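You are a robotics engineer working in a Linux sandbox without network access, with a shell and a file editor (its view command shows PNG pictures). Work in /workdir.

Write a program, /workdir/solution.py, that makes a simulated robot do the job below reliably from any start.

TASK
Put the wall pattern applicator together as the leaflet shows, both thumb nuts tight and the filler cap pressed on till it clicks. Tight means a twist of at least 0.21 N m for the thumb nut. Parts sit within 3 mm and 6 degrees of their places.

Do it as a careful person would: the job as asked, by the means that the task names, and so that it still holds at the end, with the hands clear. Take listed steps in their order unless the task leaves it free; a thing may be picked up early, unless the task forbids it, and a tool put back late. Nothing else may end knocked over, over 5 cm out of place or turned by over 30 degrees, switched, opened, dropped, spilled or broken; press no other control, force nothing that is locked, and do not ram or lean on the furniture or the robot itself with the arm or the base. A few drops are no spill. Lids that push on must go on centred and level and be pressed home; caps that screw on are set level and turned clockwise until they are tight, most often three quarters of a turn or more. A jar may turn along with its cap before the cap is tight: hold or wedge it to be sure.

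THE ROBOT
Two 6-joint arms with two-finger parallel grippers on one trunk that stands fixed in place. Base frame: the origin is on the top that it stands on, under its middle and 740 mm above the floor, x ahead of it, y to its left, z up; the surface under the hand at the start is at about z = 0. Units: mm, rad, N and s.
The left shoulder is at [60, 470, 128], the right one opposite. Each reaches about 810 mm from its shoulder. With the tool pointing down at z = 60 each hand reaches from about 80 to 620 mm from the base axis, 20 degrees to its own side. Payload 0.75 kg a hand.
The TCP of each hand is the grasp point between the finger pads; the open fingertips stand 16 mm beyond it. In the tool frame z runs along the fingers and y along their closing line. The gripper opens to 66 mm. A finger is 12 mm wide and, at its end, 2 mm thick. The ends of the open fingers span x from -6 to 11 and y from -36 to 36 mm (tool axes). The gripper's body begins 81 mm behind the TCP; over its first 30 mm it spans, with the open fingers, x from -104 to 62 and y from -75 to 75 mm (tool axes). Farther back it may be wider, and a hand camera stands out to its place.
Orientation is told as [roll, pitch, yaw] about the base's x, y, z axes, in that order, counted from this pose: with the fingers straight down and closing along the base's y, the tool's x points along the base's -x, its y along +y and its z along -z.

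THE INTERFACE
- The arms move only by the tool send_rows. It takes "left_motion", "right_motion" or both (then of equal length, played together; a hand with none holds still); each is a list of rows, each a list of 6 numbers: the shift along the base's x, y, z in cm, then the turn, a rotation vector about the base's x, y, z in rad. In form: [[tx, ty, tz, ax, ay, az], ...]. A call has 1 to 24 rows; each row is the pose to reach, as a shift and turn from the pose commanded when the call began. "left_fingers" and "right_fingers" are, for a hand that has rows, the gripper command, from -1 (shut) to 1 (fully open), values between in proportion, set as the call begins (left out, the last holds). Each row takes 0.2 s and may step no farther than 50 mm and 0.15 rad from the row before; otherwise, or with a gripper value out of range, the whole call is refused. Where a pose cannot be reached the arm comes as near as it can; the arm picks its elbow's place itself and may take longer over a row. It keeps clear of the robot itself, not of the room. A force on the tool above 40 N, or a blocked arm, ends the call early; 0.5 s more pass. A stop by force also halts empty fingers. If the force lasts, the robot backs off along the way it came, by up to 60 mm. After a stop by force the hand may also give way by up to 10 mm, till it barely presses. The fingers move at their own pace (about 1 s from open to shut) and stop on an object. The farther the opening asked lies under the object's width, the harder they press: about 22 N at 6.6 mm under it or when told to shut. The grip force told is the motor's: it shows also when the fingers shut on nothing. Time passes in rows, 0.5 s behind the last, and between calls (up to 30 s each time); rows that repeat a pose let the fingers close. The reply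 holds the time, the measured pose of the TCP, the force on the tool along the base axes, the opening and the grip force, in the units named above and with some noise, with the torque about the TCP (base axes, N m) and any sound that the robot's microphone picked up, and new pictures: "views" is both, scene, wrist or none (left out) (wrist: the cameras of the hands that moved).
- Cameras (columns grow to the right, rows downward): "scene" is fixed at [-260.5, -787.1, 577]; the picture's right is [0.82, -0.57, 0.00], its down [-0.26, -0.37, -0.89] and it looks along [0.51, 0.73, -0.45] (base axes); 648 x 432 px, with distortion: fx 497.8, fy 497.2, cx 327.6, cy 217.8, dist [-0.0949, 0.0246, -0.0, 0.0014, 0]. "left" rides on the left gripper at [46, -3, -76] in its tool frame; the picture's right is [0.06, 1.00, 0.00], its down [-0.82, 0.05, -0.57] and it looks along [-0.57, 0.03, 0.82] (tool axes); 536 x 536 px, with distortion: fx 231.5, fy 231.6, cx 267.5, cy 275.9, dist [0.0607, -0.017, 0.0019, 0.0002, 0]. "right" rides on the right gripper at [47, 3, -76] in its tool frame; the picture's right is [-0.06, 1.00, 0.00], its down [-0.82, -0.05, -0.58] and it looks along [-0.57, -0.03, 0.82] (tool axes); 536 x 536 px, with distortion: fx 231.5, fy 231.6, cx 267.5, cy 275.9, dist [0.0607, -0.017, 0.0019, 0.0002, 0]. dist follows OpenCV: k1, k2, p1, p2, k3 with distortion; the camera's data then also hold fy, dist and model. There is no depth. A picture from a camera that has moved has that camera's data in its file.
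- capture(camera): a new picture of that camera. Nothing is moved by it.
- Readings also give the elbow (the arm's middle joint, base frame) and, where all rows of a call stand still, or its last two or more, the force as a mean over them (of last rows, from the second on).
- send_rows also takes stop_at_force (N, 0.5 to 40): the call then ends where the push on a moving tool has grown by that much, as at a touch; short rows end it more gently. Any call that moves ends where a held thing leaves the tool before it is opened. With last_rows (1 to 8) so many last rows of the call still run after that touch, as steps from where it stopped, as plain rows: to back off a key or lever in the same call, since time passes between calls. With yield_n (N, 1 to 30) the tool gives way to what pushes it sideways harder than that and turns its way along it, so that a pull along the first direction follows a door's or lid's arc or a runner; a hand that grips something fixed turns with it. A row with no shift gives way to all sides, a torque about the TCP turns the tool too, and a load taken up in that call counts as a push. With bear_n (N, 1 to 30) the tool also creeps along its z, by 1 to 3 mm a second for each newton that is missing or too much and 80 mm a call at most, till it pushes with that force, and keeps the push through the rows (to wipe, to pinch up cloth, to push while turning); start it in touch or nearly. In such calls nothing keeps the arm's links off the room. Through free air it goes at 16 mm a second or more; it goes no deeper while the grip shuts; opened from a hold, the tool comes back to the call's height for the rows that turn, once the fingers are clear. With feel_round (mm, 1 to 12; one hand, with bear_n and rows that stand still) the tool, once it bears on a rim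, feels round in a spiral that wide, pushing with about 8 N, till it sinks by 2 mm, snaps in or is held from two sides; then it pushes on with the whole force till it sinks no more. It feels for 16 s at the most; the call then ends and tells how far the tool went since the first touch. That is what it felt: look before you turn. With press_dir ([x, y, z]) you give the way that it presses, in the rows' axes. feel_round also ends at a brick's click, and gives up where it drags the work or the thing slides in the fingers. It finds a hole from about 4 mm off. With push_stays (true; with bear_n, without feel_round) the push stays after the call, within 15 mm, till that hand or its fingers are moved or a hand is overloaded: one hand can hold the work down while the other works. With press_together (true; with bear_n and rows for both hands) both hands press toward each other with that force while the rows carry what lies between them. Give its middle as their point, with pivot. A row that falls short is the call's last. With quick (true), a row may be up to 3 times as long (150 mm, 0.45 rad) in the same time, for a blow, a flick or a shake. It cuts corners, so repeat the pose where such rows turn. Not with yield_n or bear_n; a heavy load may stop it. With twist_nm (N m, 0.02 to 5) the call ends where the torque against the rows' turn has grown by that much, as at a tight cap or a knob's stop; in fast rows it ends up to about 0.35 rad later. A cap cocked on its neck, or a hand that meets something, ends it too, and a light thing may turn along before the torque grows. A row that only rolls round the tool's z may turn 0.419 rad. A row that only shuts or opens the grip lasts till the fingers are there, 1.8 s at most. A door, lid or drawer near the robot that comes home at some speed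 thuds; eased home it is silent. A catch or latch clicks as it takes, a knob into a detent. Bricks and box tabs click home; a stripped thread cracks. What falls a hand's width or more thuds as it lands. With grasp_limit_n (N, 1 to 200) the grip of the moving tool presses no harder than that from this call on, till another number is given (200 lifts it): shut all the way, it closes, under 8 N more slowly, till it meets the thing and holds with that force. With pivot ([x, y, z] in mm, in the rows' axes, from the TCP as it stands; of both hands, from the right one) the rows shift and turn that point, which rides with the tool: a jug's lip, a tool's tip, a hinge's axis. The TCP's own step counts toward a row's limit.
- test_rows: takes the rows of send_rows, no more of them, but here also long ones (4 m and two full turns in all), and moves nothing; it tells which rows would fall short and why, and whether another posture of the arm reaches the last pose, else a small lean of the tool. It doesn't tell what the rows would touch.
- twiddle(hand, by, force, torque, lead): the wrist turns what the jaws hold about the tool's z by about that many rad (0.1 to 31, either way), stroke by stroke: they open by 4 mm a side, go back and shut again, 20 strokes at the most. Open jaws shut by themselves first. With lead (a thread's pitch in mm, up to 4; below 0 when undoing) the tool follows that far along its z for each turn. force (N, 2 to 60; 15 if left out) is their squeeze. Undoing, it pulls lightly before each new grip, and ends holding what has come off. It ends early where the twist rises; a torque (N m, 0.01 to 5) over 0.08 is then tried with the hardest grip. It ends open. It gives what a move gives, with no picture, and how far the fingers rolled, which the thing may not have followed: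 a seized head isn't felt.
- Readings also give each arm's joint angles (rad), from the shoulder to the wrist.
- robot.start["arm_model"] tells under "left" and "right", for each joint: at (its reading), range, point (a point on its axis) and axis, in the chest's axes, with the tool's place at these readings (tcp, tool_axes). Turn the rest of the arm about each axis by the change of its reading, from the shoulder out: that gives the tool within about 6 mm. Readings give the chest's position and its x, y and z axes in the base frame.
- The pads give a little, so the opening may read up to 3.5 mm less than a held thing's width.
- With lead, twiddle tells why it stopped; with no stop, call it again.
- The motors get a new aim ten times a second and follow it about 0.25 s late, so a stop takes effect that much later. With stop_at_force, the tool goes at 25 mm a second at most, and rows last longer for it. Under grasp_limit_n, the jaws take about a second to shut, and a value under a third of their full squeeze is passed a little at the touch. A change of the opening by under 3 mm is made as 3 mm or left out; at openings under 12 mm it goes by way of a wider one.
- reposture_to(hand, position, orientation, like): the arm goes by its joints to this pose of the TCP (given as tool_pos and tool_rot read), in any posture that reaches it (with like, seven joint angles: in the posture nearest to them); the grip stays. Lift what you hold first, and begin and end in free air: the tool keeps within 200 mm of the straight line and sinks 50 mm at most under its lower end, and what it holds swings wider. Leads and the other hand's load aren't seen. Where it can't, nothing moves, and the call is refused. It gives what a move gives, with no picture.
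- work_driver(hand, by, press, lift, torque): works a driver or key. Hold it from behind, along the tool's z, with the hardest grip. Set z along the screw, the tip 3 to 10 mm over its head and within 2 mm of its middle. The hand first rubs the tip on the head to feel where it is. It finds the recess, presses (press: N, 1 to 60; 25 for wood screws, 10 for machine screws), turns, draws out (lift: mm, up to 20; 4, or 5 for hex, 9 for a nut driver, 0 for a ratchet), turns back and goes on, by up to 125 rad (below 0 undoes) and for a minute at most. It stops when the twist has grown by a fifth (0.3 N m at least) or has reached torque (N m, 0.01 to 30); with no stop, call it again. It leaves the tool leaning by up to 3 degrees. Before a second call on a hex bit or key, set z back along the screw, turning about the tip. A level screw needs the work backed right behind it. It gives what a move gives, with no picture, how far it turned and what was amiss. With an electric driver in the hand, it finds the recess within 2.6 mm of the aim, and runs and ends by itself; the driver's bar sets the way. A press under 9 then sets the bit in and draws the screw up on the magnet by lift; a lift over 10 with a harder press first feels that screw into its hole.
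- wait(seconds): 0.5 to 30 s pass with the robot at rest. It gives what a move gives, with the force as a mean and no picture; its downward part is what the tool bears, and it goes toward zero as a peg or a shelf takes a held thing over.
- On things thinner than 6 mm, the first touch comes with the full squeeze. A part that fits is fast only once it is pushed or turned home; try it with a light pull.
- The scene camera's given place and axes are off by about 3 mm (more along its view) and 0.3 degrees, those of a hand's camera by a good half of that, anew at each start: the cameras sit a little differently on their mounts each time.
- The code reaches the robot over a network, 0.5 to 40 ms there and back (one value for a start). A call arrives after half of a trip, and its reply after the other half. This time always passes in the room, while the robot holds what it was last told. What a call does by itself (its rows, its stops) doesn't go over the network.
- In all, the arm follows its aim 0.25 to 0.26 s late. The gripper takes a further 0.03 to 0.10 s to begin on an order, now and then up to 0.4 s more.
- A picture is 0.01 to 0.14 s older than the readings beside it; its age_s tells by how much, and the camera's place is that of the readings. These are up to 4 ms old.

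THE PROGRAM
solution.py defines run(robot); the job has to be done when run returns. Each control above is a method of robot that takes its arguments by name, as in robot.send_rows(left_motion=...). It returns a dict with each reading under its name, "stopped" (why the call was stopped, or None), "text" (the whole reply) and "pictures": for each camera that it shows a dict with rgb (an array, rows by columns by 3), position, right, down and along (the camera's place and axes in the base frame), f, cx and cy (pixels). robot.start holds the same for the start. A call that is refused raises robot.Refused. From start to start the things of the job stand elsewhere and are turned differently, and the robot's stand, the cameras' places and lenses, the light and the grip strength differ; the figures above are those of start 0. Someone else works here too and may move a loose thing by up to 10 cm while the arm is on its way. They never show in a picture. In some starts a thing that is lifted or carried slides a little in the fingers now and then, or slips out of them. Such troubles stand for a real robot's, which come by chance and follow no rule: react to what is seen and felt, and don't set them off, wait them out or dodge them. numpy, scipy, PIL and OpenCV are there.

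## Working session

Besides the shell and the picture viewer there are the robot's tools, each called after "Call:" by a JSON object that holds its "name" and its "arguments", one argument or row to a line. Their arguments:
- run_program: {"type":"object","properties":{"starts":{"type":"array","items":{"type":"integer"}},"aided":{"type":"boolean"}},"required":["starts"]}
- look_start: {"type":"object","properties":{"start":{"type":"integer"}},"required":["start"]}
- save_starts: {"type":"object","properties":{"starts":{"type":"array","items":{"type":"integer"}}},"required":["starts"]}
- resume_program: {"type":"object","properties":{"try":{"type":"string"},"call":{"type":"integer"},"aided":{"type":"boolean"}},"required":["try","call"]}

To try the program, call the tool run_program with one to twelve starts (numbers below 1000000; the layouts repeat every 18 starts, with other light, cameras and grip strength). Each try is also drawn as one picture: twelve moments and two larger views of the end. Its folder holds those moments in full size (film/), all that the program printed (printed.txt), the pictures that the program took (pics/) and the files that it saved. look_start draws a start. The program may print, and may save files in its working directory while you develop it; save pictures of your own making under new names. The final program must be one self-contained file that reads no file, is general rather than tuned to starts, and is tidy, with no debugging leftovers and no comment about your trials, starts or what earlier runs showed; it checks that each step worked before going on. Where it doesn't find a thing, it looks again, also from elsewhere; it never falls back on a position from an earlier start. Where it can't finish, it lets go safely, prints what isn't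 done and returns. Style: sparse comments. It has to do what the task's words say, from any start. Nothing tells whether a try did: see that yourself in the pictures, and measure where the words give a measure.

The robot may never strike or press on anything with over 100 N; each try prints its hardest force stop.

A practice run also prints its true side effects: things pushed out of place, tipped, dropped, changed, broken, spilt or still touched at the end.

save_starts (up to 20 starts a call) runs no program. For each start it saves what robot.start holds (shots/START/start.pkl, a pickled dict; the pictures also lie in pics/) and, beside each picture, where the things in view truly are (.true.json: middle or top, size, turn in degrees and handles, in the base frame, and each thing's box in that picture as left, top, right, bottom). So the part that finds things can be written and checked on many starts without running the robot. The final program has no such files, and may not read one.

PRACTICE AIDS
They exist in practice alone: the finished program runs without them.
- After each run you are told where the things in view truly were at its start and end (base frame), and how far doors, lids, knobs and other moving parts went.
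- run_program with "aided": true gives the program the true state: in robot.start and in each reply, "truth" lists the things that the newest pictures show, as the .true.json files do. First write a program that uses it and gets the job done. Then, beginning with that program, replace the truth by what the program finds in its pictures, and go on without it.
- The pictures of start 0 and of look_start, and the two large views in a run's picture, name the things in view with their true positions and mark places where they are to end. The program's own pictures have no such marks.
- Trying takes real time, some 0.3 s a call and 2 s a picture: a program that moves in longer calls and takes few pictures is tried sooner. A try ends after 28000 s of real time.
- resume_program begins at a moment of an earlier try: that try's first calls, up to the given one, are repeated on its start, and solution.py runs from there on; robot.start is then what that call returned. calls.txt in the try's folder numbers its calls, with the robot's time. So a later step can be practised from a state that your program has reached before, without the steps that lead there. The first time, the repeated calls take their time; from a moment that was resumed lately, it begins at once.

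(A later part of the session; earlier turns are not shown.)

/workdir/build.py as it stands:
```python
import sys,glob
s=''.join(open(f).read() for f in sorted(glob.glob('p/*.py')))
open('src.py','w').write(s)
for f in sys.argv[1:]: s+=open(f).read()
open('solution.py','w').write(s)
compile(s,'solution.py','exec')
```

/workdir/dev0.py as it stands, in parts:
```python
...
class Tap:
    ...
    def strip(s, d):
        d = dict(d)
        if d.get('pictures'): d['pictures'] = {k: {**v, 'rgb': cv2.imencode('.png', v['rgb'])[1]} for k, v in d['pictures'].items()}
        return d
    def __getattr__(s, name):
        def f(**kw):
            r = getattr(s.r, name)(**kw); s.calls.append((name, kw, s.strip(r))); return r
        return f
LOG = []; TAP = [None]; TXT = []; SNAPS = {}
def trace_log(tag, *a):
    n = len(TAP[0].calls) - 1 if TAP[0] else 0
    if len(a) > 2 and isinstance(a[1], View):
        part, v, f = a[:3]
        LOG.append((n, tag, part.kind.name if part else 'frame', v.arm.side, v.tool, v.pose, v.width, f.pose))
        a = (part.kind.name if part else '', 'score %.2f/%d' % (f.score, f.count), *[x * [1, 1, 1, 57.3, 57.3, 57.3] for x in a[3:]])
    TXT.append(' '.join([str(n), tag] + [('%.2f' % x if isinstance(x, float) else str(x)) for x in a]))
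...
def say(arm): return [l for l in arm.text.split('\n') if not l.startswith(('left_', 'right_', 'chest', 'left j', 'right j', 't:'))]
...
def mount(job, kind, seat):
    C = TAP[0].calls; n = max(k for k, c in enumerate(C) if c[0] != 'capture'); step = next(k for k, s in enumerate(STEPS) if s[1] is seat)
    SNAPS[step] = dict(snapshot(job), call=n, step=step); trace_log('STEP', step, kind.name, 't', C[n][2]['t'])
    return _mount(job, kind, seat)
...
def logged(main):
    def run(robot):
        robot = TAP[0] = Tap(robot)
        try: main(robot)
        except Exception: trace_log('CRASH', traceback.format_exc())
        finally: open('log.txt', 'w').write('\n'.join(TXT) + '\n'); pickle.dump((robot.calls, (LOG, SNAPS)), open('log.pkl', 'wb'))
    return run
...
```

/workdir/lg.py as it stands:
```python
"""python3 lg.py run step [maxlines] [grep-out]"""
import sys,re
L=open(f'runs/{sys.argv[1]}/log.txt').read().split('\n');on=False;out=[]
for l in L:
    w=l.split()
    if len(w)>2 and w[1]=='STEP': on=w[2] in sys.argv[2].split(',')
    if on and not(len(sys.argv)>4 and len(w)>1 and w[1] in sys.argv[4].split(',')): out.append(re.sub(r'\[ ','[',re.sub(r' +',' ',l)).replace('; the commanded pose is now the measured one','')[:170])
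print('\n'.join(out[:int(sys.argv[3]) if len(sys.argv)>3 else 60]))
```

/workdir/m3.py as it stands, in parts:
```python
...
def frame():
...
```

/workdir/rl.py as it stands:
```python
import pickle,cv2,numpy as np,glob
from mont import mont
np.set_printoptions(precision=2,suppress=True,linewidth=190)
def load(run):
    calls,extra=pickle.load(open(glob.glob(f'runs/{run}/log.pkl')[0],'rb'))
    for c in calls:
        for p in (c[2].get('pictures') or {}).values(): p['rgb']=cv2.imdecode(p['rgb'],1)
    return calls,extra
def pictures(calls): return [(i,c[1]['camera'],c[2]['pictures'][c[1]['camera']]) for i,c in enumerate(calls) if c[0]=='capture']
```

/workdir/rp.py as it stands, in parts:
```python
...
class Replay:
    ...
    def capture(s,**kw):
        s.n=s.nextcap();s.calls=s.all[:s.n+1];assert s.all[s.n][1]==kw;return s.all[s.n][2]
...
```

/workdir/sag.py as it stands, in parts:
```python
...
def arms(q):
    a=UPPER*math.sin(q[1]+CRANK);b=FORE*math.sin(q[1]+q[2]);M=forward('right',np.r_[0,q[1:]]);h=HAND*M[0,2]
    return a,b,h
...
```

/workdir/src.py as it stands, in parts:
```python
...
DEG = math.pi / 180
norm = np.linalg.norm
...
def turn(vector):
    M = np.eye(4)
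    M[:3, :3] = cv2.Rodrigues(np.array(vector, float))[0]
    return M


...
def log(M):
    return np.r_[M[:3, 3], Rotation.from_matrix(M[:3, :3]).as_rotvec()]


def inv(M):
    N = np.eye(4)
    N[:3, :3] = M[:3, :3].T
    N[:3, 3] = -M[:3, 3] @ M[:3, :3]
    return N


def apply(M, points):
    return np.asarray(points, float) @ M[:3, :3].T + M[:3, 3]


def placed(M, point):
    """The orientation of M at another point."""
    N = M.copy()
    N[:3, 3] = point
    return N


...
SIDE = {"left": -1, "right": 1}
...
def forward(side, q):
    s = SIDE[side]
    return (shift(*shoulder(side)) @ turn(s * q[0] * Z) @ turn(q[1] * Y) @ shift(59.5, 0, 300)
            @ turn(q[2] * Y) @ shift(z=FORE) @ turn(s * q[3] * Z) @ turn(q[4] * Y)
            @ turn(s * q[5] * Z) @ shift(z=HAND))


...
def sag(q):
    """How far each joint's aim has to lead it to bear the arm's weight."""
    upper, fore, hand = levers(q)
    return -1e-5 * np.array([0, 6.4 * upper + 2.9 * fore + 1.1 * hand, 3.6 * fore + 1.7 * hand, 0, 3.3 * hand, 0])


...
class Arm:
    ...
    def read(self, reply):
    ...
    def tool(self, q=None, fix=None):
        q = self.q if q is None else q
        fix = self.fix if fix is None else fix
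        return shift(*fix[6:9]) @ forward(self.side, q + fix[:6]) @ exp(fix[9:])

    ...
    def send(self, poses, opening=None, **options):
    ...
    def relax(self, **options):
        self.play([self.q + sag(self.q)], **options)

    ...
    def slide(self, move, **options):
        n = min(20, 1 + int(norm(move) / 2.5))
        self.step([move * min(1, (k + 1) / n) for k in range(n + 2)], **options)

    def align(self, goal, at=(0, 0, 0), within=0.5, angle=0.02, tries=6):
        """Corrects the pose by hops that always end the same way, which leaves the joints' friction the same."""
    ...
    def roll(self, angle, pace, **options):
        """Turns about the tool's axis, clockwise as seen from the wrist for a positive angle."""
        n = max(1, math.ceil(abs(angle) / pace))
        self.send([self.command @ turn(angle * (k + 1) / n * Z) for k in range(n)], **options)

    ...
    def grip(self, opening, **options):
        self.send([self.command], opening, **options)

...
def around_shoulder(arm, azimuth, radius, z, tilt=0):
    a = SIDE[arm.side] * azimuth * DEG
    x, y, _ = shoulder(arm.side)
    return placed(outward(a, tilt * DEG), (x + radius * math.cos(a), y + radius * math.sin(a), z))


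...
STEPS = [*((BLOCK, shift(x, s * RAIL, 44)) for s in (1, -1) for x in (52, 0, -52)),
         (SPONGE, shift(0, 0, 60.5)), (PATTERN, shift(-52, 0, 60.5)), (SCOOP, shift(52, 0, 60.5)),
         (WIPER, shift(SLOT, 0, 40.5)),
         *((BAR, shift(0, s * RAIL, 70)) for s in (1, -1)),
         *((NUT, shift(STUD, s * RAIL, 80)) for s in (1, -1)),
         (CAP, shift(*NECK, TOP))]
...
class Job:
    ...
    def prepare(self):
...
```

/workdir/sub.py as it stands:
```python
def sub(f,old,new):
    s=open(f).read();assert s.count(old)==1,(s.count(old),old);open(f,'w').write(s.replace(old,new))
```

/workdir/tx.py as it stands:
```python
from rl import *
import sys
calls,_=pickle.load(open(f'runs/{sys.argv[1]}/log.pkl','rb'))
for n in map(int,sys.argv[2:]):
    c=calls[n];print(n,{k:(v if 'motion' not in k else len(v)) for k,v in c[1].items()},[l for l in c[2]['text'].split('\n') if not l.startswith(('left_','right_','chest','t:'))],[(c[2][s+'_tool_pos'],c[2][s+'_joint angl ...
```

View /workdir/v/a.png

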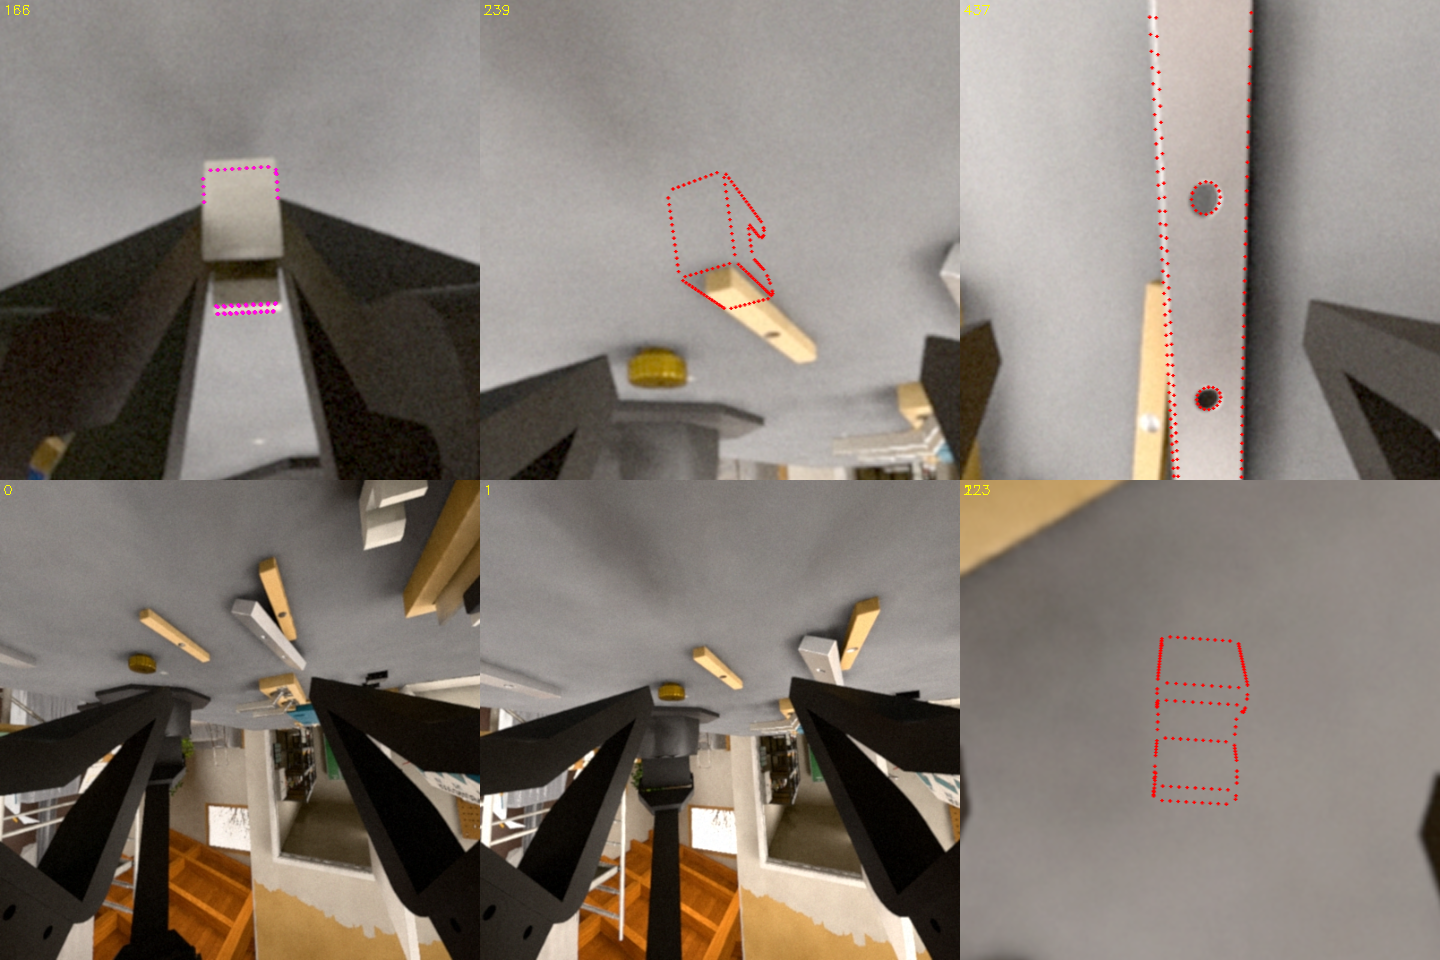

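```bash
cd /workdir
cat > dev_n.py <<'E'
def nutyaw(arm):
    r = arm.robot.capture(camera=arm.side); p = arm.tool()[:3, 3]
    t = min((t for t in r['truth'] if 'nut' in t['name']), key=lambda t: norm(t['centre'] - p), default=None)
    return t and (t['yaw'], t['centre'][2])
def regrip(arm, goal):
    arm.relax(); arm.grip(40); arm.roll(-1.0 - SIDE[arm.side] * arm.q[5], 0.4)
    arm.align(placed(turn(np.cross(arm.tool()[:3, 2], -Z)) @ arm.tool(), goal[:3, 3] + 24 * Z), 12 * Z, 0.7); arm.grip(0)
    trace_log('regrip', arm.width, arm.squeeze, nutyaw(arm))
def ramp(arm, goal, n, d):
    q0 = arm.q[5]; out = []
    for k in range(n):
        arm.send([arm.command @ turn(d * Z)] * 3); out.append('%d/%.2f' % (abs(arm.q[5] - q0) * 1e3, arm.twist))
        if k % 5 == 4: trace_log('ramp', *out, nutyaw(arm), apply(inv(goal) @ arm.tool(), 16.6 * Z), arm.width); out = []
def twid(arm, goal, torque):
    for by in (2.0,):
        r = arm.robot.twiddle(hand=arm.side, by=by, force=60, torque=torque, lead=1.0); arm.read(r); arm.command = forward(arm.side, arm.q + sag(arm.q))
        trace_log('twiddle', say(arm), nutyaw(arm), apply(inv(goal) @ arm.tool(), 16.6 * Z))
def mapping(job):
    arm = job.arms[1]; R = arm.robot
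    def test(poses):
        rows = [[float(v) for v in (*(M - arm.command)[:3, 3] / 10, *log(M @ inv(arm.command))[3:])] for M in poses]
        return R.test_rows(right_motion=rows)['text']
    out = []
    for z in 26, 70, 120:
        for spin in 0, 60, 90, 120, 165, -90:
            for tilt in 0, -30:
                P = [around_shoulder(arm, 50, r, z, tilt) @ turn(spin * DEG * Z) for r in range(290, 50, -10)]
                try: out.append((P, test(P)))
                except R.Refused as e: out.append((P, 'REF ' + str(e)))
            for a in 0, -60:
                P = [placed(around_shoulder(arm, 90, 0, 0) @ turn(spin * DEG * Z), (r * math.cos(a * DEG), r * math.sin(a * DEG), z)) for r in range(220, 30, -8)]
                try: out.append((P, test(P)))
                except R.Refused as e: out.append((P, 'REF ' + str(e)))
    pickle.dump(out, open('map.pkl', 'wb'))
def screw(job, arm, goal):
    way = SIDE[arm.side]; arm.slide(-5 * Z); arm.load = None; turned = 0
    for _ in range(10):
        start = arm.q[5]
        try: arm.roll(2.7 - way * start, 0.4 if turned < 27 else 0.23, twist_nm=0.1)
        except Trouble: pass
        met, turned = arm.stopped, turned + abs(arm.q[5] - start)
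        trace_log('stroke', turned, arm.twist, met, nutyaw(arm))
        if met: break
        if turned < 6: arm.relax()
        arm.grip(40); arm.roll(-2.7 - way * arm.q[5], 0.4); arm.grip(0)
    regrip(arm, goal)
    mode = job.mode
    if mode == 0:
        ramp(arm, goal, 25, .03); regrip(arm, goal); ramp(arm, goal, 10, .015); regrip(arm, goal); twid(arm, goal, .3)
    elif mode == 1:
        twid(arm, goal, .3); regrip(arm, goal); ramp(arm, goal, 15, .015); regrip(arm, goal); twid(arm, goal, .5)
    else:
        for tq in .15, .2, .3, .4, .6:
            q0 = arm.q[5]
            try: arm.roll(.72, .03, twist_nm=tq)
            except Trouble: pass
            trace_log('slow', tq, abs(arm.q[5] - q0), arm.twist, say(arm)[1:], nutyaw(arm)); regrip(arm, goal)
        ramp(arm, goal, 15, .02)
    arm.relax(); arm.grip(40); trace_log('end', nutyaw(arm)); raise KeyboardInterrupt
def main(robot):
    job = Job(robot); job.prepare(); y = robot.start['left_tool_pos']
    job.mode = 0 if abs(y[0] - 347.6) < .5 else 1 if job.frame[1, 3] < 55 else 2
    trace_log('STEP', 99, job.mode)
    if job.mode == 1: mapping(job)
    Job.screw_down = screw
    try: job.mount(*STEPS[13])
    except KeyboardInterrupt: pass
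run = logged(main)
E
python3 - <<'E'
from sub import sub
sub('dev0.py',"r = getattr(s.r, name)(**kw); s.calls.append((name, kw, s.strip(r))); return r",
"""r = getattr(s.r, name)(**kw); s.calls.append((name, kw, s.strip(r)))
            if (r.get('t') or 0) > LIMIT[0]: raise RuntimeError('dev time limit')
            return r""")
sub('dev0.py',"LOG = []; TAP","LIMIT = [1700]; LOG = []; TAP")
sub('dev0.py',"if c[0] != 'capture');","if c[0] not in ('capture', 'test_rows'));")
E
echo "LIMIT[0] = 520" >> dev_n.py; python3 build.py dev0.py dev_n.py
```

```text
(no output)
```

Call:
{"name": "run_program", "arguments": {
  "starts": [0,1,5],
  "aided": true
}}

```text
start 0: the program ran to its end; ended at 348 s after 199 calls; force stops 0; side effects: none; picture: runs/025_start0/film.png
truly, at the start (base frame, mm): bearing block middle [219.0, -264.0, 13.0], turned 48.0 degrees; bearing block middle [549.0, -219.0, 13.0], turned -92.0 degrees; bearing block middle [115.0, -191.0, 13.0], turned -117.0 degrees; bearing block middle [62.0, -175.0, 13.0], turned -22.0 degrees; bearing block middle [322.0, -322.0, 13.0], turned -143.0 degrees; bearing block middle [384.0, -97.0, 13.0], turned -116.0 degrees; pattern roller middle [351.0, 375.0, 40.0], turned -90.0 degrees; sponge roller middle [441.0, 375.0, 40.0], turned -90.0 degrees; scoop roller middle [261.0, 375.0, 40.0], turned -90.0 degrees; keeper bar middle [436.0, -403.0, 5.0], turned 70.0 degrees; keeper bar middle [299.0, -157.0, 5.0], turned -165.0 degrees; paint wiper middle [461.0, -210.0, 28.0], turned -90.0 degrees; thumb nut middle [610.0, -180.0, 8.0], turned 58.0 degrees; thumb nut middle [135.0, 62.0, 8.0], turned 88.0 degrees; filler cap middle [584.0, -39.0, 8.0], turned -50.0 degrees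; applicator frame middle [387.0, 80.0, 48.0], turned -90.0 degrees
truly, at the end (base frame, mm): bearing block middle [549.0, -219.0, 13.0], turned -92.0 degrees; bearing block middle [115.0, -191.0, 13.0], turned -117.0 degrees; bearing block middle [62.0, -175.0, 13.0], turned -22.0 degrees; bearing block middle [322.0, -322.0, 13.0], turned -143.0 degrees; bearing block middle [384.0, -97.0, 13.0], turned -116.0 degrees; pattern roller middle [351.0, 375.0, 40.0], turned -90.0 degrees; sponge roller middle [441.0, 375.0, 40.0], turned -90.0 degrees; scoop roller middle [261.0, 375.0, 40.0], turned -90.0 degrees; keeper bar middle [436.0, -403.0, 5.0], turned 70.0 degrees; keeper bar middle [299.0, -157.0, 5.0], turned -165.0 degrees; paint wiper middle [461.0, -210.0, 28.0], turned -90.0 degrees; thumb nut middle [610.0, -180.0, 8.0], turned 58.0 degrees; thumb nut middle [290.0, -26.0, 88.0], turned 49.0 degrees; filler cap middle [584.0, -39.0, 8.0], turned -50.0 degrees; applicator frame middle [388.0, 81.0, 48.0], turned -90.0 degrees

start 1: the program ran to its end; ended at 364 s after 254 calls; force stops 0; side effects: none; picture: runs/025_start1/film.png
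truly, at the start (base frame, mm): bearing block middle [313.0, -227.0, 13.0], turned -23.0 degrees; bearing block middle [357.0, -192.0, 13.0], turned -46.0 degrees; bearing block middle [397.0, -317.0, 13.0], turned 131.0 degrees; bearing block middle [161.0, -12.0, 13.0], turned -98.0 degrees; bearing block middle [196.0, -125.0, 13.0], turned -136.0 degrees; bearing block middle [414.0, -453.0, 13.0], turned -17.0 degrees; pattern roller middle [350.0, 325.0, 40.0], turned -90.0 degrees; sponge roller middle [440.0, 325.0, 40.0], turned -90.0 degrees; scoop roller middle [260.0, 325.0, 40.0], turned -90.0 degrees; keeper bar middle [136.0, -228.0, 5.0], turned 97.0 degrees; keeper bar middle [205.0, -402.0, 5.0], turned -110.0 degrees; paint wiper middle [563.0, -280.0, 5.0], turned -135.0 degrees; thumb nut middle [181.0, -322.0, 8.0], turned -124.0 degrees; thumb nut middle [519.0, -135.0, 8.0], turned 17.0 degrees; filler cap middle [151.0, -76.0, 8.0], turned -43.0 degrees; applicator frame middle [387.0, 30.0, 48.0], turned -90.0 degrees
truly, at the end (base frame, mm): bearing block middle [313.0, -227.0, 13.0], turned -23.0 degrees; bearing block middle [357.0, -192.0, 13.0], turned -46.0 degrees; bearing block middle [161.0, -12.0, 13.0], turned -98.0 degrees; bearing block middle [196.0, -125.0, 13.0], turned -136.0 degrees; pattern roller middle [350.0, 325.0, 40.0], turned -90.0 degrees; sponge roller middle [440.0, 325.0, 40.0], turned -90.0 degrees; scoop roller middle [260.0, 325.0, 40.0], turned -90.0 degrees; keeper bar middle [136.0, -228.0, 5.0], turned 97.0 degrees; keeper bar middle [205.0, -402.0, 5.0], turned -110.0 degrees; paint wiper middle [563.0, -280.0, 5.0], turned -135.0 degrees; thumb nut middle [290.0, -76.0, 88.0], turned 29.0 degrees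; filler cap middle [151.0, -76.0, 8.0], turned -43.0 degrees; applicator frame middle [388.0, 31.0, 48.0], turned -90.0 degrees

start 5: the program ran to its end; ended at 373 s after 208 calls; force stops 0; side effects: none; picture: runs/025_start5/film.png
truly, at the start (base frame, mm): bearing block middle [291.0, -213.0, 13.0], turned 69.0 degrees; bearing block middle [409.0, -108.0, 13.0], turned -55.0 degrees; bearing block middle [99.0, 36.0, 13.0], turned -20.0 degrees; bearing block middle [520.0, -79.0, 13.0], turned 94.0 degrees; bearing block middle [416.0, -231.0, 13.0], turned -9.0 degrees; pattern roller middle [351.0, 375.0, 40.0], turned -90.0 degrees; sponge roller middle [441.0, 375.0, 40.0], turned -90.0 degrees; scoop roller middle [261.0, 375.0, 40.0], turned -90.0 degrees; keeper bar middle [102.0, -193.0, 5.0], turned 160.0 degrees; keeper bar middle [347.0, -337.0, 9.0], turned 9.0 degrees; paint wiper middle [461.0, -210.0, 28.0], turned -90.0 degrees; thumb nut middle [349.0, -95.0, 8.0], turned -47.0 degrees; thumb nut middle [193.0, -308.0, 8.0], turned -124.0 degrees; filler cap middle [270.0, -107.0, 8.0], turned 139.0 degrees; applicator frame middle [387.0, 80.0, 48.0], turned -90.0 degrees; applicator leaflet middle [634.0, 270.0, 133.0], turned -90.0 degrees
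truly, at the end (base frame, mm): bearing block middle [291.0, -213.0, 13.0], turned 69.0 degrees; bearing block middle [409.0, -108.0, 13.0], turned -55.0 degrees; bearing block middle [99.0, 36.0, 13.0], turned -20.0 degrees; bearing block middle [416.0, -231.0, 13.0], turned -9.0 degrees; pattern roller middle [351.0, 375.0, 40.0], turned -90.0 degrees; sponge roller middle [441.0, 375.0, 40.0], turned -90.0 degrees; scoop roller middle [261.0, 375.0, 40.0], turned -90.0 degrees; keeper bar middle [102.0, -193.0, 5.0], turned 160.0 degrees; keeper bar middle [347.0, -337.0, 9.0], turned 9.0 degrees; paint wiper middle [461.0, -210.0, 28.0], turned -90.0 degrees; thumb nut middle [289.0, -27.0, 88.0], turned -38.0 degrees; thumb nut middle [193.0, -308.0, 8.0], turned -124.0 degrees; filler cap middle [270.0, -107.0, 8.0], turned 139.0 degrees; applicator frame middle [387.0, 80.0, 48.0], turned -90.0 degrees; applicator leaflet middle [634.0, 270.0, 133.0], turned -90.0 degrees
```

```bash
cd /workdir && wc -l p/*.py && ls runs | tail
```

```text
  128 p/0_base.py
  182 p/1_arm.py
  329 p/2_view.py
  105 p/3_parts.py
   97 p/4_calib.py
  141 p/5_plan.py
  131 p/6_find.py
  616 p/7_job.py
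   15 p/8_run.py
 1744 total
023_start117
024_start0
024_start1
024_start16
024_start3
024_start5
024_start9
025_start0
025_start1
025_start5
```

```bash
cd /workdir && cat dev_n.py && python3 lg.py 025_start0 99,13 80 2>&1 | tail -80
```

```text
def nutyaw(arm):
    r = arm.robot.capture(camera=arm.side); p = arm.tool()[:3, 3]
    t = min((t for t in r['truth'] if 'nut' in t['name']), key=lambda t: norm(t['centre'] - p), default=None)
    return t and (t['yaw'], t['centre'][2])
def regrip(arm, goal):
    arm.relax(); arm.grip(40); arm.roll(-1.0 - SIDE[arm.side] * arm.q[5], 0.4)
    arm.align(placed(turn(np.cross(arm.tool()[:3, 2], -Z)) @ arm.tool(), goal[:3, 3] + 24 * Z), 12 * Z, 0.7); arm.grip(0)
    trace_log('regrip', arm.width, arm.squeeze, nutyaw(arm))
def ramp(arm, goal, n, d):
    q0 = arm.q[5]; out = []
    for k in range(n):
        arm.send([arm.command @ turn(d * Z)] * 3); out.append('%d/%.2f' % (abs(arm.q[5] - q0) * 1e3, arm.twist))
        if k % 5 == 4: trace_log('ramp', *out, nutyaw(arm), apply(inv(goal) @ arm.tool(), 16.6 * Z), arm.width); out = []
def twid(arm, goal, torque):
    for by in (2.0,):
        r = arm.robot.twiddle(hand=arm.side, by=by, force=60, torque=torque, lead=1.0); arm.read(r); arm.command = forward(arm.side, arm.q + sag(arm.q))
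        trace_log('twiddle', say(arm), nutyaw(arm), apply(inv(goal) @ arm.tool(), 16.6 * Z))
def mapping(job):
    arm = job.arms[1]; R = arm.robot
    def test(poses):
        rows = [[float(v) for v in (*(M - arm.command)[:3, 3] / 10, *log(M @ inv(arm.command))[3:])] for M in poses]
        return R.test_rows(right_motion=rows)['text']
    out = []
    for z in 26, 70, 120:
        for spin in 0, 60, 90, 120, 165, -90:
            for tilt in 0, -30:
                P = [around_shoulder(arm, 50, r, z, tilt) @ turn(spin * DEG * Z) for r in range(290, 50, -10)]
                try: out.append((P, test(P)))
                except R.Refused as e: out.append((P, 'REF ' + str(e)))
            for a in 0, -60:
                P = [placed(around_shoulder(arm, 90, 0, 0) @ turn(spin * DEG * Z), (r * math.cos(a * DEG), r * math.sin(a * DEG), z)) for r in range(220, 30, -8)]
                try: out.append((P, test(P)))
                except R.Refused as e: out.append((P, 'REF ' + str(e)))
    pickle.dump(out, open('map.pkl', 'wb'))
def screw(job, arm, goal):
    way = SIDE[arm.side]; arm.slide(-5 * Z); arm.load = None; turned = 0
    for _ in range(10):
        start = arm.q[5]
        try: arm.roll(2.7 - way * start, 0.4 if turned < 27 else 0.23, twist_nm=0.1)
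        except Trouble: pass
        met, turned = arm.stopped, turned + abs(arm.q[5] - start)
        trace_log('stroke', turned, arm.twist, met, nutyaw(arm))
        if met: break
        if turned < 6: arm.relax()
        arm.grip(40); arm.roll(-2.7 - way * arm.q[5], 0.4); arm.grip(0)
    regrip(arm, goal)
    mode = job.mode
    if mode == 0:
        ramp(arm, goal, 25, .03); regrip(arm, goal); ramp(arm, goal, 10, .015); regrip(arm, goal); twid(arm, goal, .3)
    elif mode == 1:
        twid(arm, goal, .3); regrip(arm, goal); ramp(arm, goal, 15, .015); regrip(arm, goal); twid(arm, goal, .5)
    else:
        for tq in .15, .2, .3, .4, .6:
            q0 = arm.q[5]
            try: arm.roll(.72, .03, twist_nm=tq)
            except Trouble: pass
            trace_log('slow', tq, abs(arm.q[5] - q0), arm.twist, say(arm)[1:], nutyaw(arm)); regrip(arm, goal)
        ramp(arm, goal, 15, .02)
    arm.relax(); arm.grip(40); trace_log('end', nutyaw(arm)); raise KeyboardInterrupt
def main(robot):
    job = Job(robot); job.prepare(); y = robot.start['left_tool_pos']
    job.mode = 0 if abs(y[0] - 347.6) < .5 else 1 if job.frame[1, 3] < 55 else 2
    trace_log('STEP', 99, job.mode)
    if job.mode == 1: mapping(job)
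    Job.screw_down = screw
    try: job.mount(*STEPS[13])
    except KeyboardInterrupt: pass
run = logged(main)
LIMIT[0] = 520
71 STEP 99 0
71 STEP 13 thumb nut t 122.00
71 plan thumb nut True right 0.00 [0. 0. -1.] [285.87 -29.85 80. ] [0. 0. 1.]
76 pick thumb nut score 0.95/133 [-0.08 -0.07 -0.09 0.01 -0.02 6.86]
76 plan thumb nut True right 0.00 [-0. 0. -1.] [285.87 -29.85 80. ] [0. 0. 1.]
84 gripped 26.50 21.80 [0.05 -0.32 -2.28 -0. 0. -0.01]
87 slide? thumb nut score 0.86/44 [0.13 -0.01 -0.42 0.01 0.82 0. ]
87 load thumb nut score 0.77/44 [-0.02 -0.02 -0.07 0. 0.1 0. ]
87 frame score 0.99/254 [0.53 0.33 0.05 -0.05 -0.07 -0. ]
90 aligned [-0.41 -0.03 -0.04] [-0.14 -0.01 -0.28]
91 entered [-0.51 0.42 6.55 0.08 -0.01 -0.22] [0.2 0.7 1.1]
94 stroke 2.60 0.08 None (-101.0, 93.0)
100 stroke 7.97 0.05 None (-47.0, 93.0)
105 stroke 13.35 0.03 None (5.0, 92.0)
110 stroke 18.73 0.04 None (57.0, 91.0)
115 stroke 24.11 0.03 None (107.0, 91.0)
120 stroke 29.49 0.02 None (160.0, 89.0)
125 stroke 34.86 0.07 None (-148.0, 88.0)
130 stroke 37.39 -0.18 stopped in row 13 (right hand): the torque grew by the amount asked (60.0, 88.0)
137 regrip 27.20 22.00 (59.0, 88.0)
143 ramp 22/0.18 49/0.22 79/0.20 105/0.20 143/0.02 (59.0, 88.0) [1.07 -1.76 4.49] 26.90
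149 ramp 174/0.09 198/0.08 233/0.10 262/0.15 284/0.19 (59.0, 88.0) [1.27 -1.58 4.47] 26.50
155 ramp 312/0.18 352/0.24 377/0.19 401/0.31 428/0.32 (58.0, 88.0) [0.69 -2.02 4.37] 26.50
161 ramp 460/0.33 490/0.28 525/0.29 550/0.24 592/0.08 (57.0, 88.0) [1.1 -3.19 3.99] 26.50
167 ramp 615/0.12 646/0.10 670/0.17 701/0.15 729/0.20 (58.0, 88.0) [1.79 -4.85 4.33] 25.80
175 regrip 27.20 22.00 (58.0, 88.0)
181 ramp 4/0.22 19/0.21 31/0.21 50/0.20 63/0.17 (57.0, 88.0) [0.61 -0.76 5.54] 27.20
187 ramp 84/0.20 98/0.15 113/0.15 127/0.17 139/0.18 (57.0, 88.0) [0.86 -1.46 5.35] 26.90
194 regrip 26.90 21.60 (57.0, 88.0)
196 twiddle ['fingers rolled: 1.239', 'strokes: 2', 'stopped: the twist at the wrist rose to the torque asked for'] (49.0, 88.0) [3.45 -10.14 7.72]
199 end (49.0, 88.0)
```

```bash
cd /workdir && python3 lg.py 025_start1 99,13 80 2>&1 | tail -32; python3 lg.py 025_start5 99,13 80 2>&1 | tail -36
```

```text
71 STEP 99 1
143 STEP 13 thumb nut t 123.20
143 plan thumb nut True right 0.00 [-0. -0. -1.] [284.89 -79.16 80. ] [0. 0. 1.]
148 pick thumb nut score 0.90/133 [-0.41 0.24 -0.42 -0.02 0. 6.83]
148 plan thumb nut True right 0.00 [-0. -0. -1.] [284.89 -79.16 80. ] [0. 0. 1.]
155 gripped 27.20 19.90 [-0.57 -0.87 1.1 -0. 0. -0. ]
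158 slide? thumb nut score 0.80/46 [0.47 -0.05 0.08 -0.01 1.01 0. ]
158 load thumb nut score 0.78/46 [0.32 -0.07 0.26 -0.01 0.03 0.01]
158 frame score 0.98/246 [0.67 0.73 -0.25 -0.04 -0.01 0. ]
164 aligned [0.24 0.02 1.39] [0. -0.01 0.05]
165 entered [0.25 -0. 5.97 0.03 -0.06 0.07] [0.1 0. 6.4]
168 stroke 2.67 0.08 None (-123.0, 93.0)
174 stroke 8.05 0.07 None (-73.0, 93.0)
179 stroke 13.43 0.05 None (-21.0, 92.0)
184 stroke 18.81 0.04 None (31.0, 91.0)
189 stroke 24.19 0.04 None (82.0, 90.0)
194 stroke 29.57 0.06 None (132.0, 90.0)
199 stroke 34.95 0.02 None (-172.0, 89.0)
204 stroke 37.43 -0.11 stopped in row 12 (right hand): the torque grew by the amount asked (51.0, 88.0)
213 regrip 27.00 19.70 (51.0, 88.0)
215 twiddle ['fingers rolled: 1.082', 'strokes: 2', 'stopped: the twist at the wrist rose to the torque asked for'] (29.0, 88.0) [-0.58 -0.14 8.49]
223 regrip 27.20 20.40 (29.0, 88.0)
229 ramp 5/0.18 18/0.20 36/0.16 52/0.14 58/0.20 (29.0, 88.0) [-0.46 -0.54 7.05] 27.20
235 ramp 75/0.17 92/0.17 106/0.07 125/0.06 135/0.06 (29.0, 88.0) [-0.8 -1.04 6.86] 26.60
241 ramp 150/0.08 168/0.12 182/0.14 197/0.12 209/0.16 (29.0, 88.0) [-0.92 -1.28 6.76] 26.50
249 regrip 27.20 20.20 (29.0, 88.0)
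251 twiddle ['fingers rolled: 1.326', 'strokes: 2', 'stopped: the grip shut on nothing'] (29.0, 88.0) [-16.6 0.79 9.66]
254 end (29.0, 88.0)

71 STEP 99 2
71 STEP 13 thumb nut t 123.20
71 plan thumb nut True right 0.00 [0. -0. -1.] [289.88 -27.51 80. ] [0. 0. 1.]
75 pick thumb nut score 0.89/133 [-1.55 1.02 0.15 0.02 -0.01 0.02]
75 plan thumb nut True right 0.00 [-0. -0. -1.] [289.88 -27.51 80. ] [0. 0. 1.]
82 gripped 26.60 33.20 [1.26 -0.46 1.9 0. 0. -0.01]
85 load thumb nut score 0.91/44 [-0.37 -0.02 -0.17 0.01 0.18 0. ]
85 frame score 0.98/246 [0.3 0.71 -0.37 -0.11 0.11 -0.04]
90 aligned [0.49 -0.52 -0.81] [-0.31 0.03 0.02]
91 entered [0.72 -0.2 6.59 -0.25 -0.06 0.07] [-0.8 1.4 4. ]
94 stroke 2.66 0.06 None (169.0, 93.0)
100 stroke 8.03 0.05 None (-139.0, 93.0)
105 stroke 13.40 0.03 None (-84.0, 92.0)
110 stroke 18.78 0.06 None (-32.0, 91.0)
115 stroke 24.16 0.05 None (18.0, 90.0)
120 stroke 29.54 0.07 None (71.0, 89.0)
125 stroke 34.91 0.07 None (127.0, 88.0)
130 stroke 37.57 -0.13 stopped in row 14 (right hand): the torque grew by the amount asked (-15.0, 88.0)
138 regrip 26.20 32.80 (-15.0, 88.0)
140 slow 0.15 0.11 0.00 [] (-21.0, 88.0)
147 regrip 26.20 32.90 (-21.0, 88.0)
149 slow 0.20 0.13 -0.05 [] (-26.0, 88.0)
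158 regrip 27.00 33.30 (-26.0, 88.0)
160 slow 0.30 0.42 -0.21 [] (-38.0, 88.0)
168 regrip 26.60 32.80 (-38.0, 88.0)
170 slow 0.40 0.70 0.27 [] (-38.0, 88.0)
177 regrip 27.00 33.10 (-38.0, 88.0)
179 slow 0.60 0.70 0.22 [] (-38.0, 88.0)
187 regrip 26.60 33.30 (-38.0, 88.0)
193 ramp 0/0.27 12/0.43 34/0.39 58/0.38 76/0.39 (-38.0, 88.0) [-0.53 0.3 6. ] 27.00
199 ramp 94/0.37 115/0.33 136/0.32 158/0.30 174/0.31 (-38.0, 88.0) [-0.63 0.13 5.89] 27.00
205 ramp 199/0.26 218/0.20 243/0.16 256/0.22 283/0.02 (-38.0, 88.0) [-0.45 0.1 5.68] 26.20
208 end (-38.0, 88.0)
```

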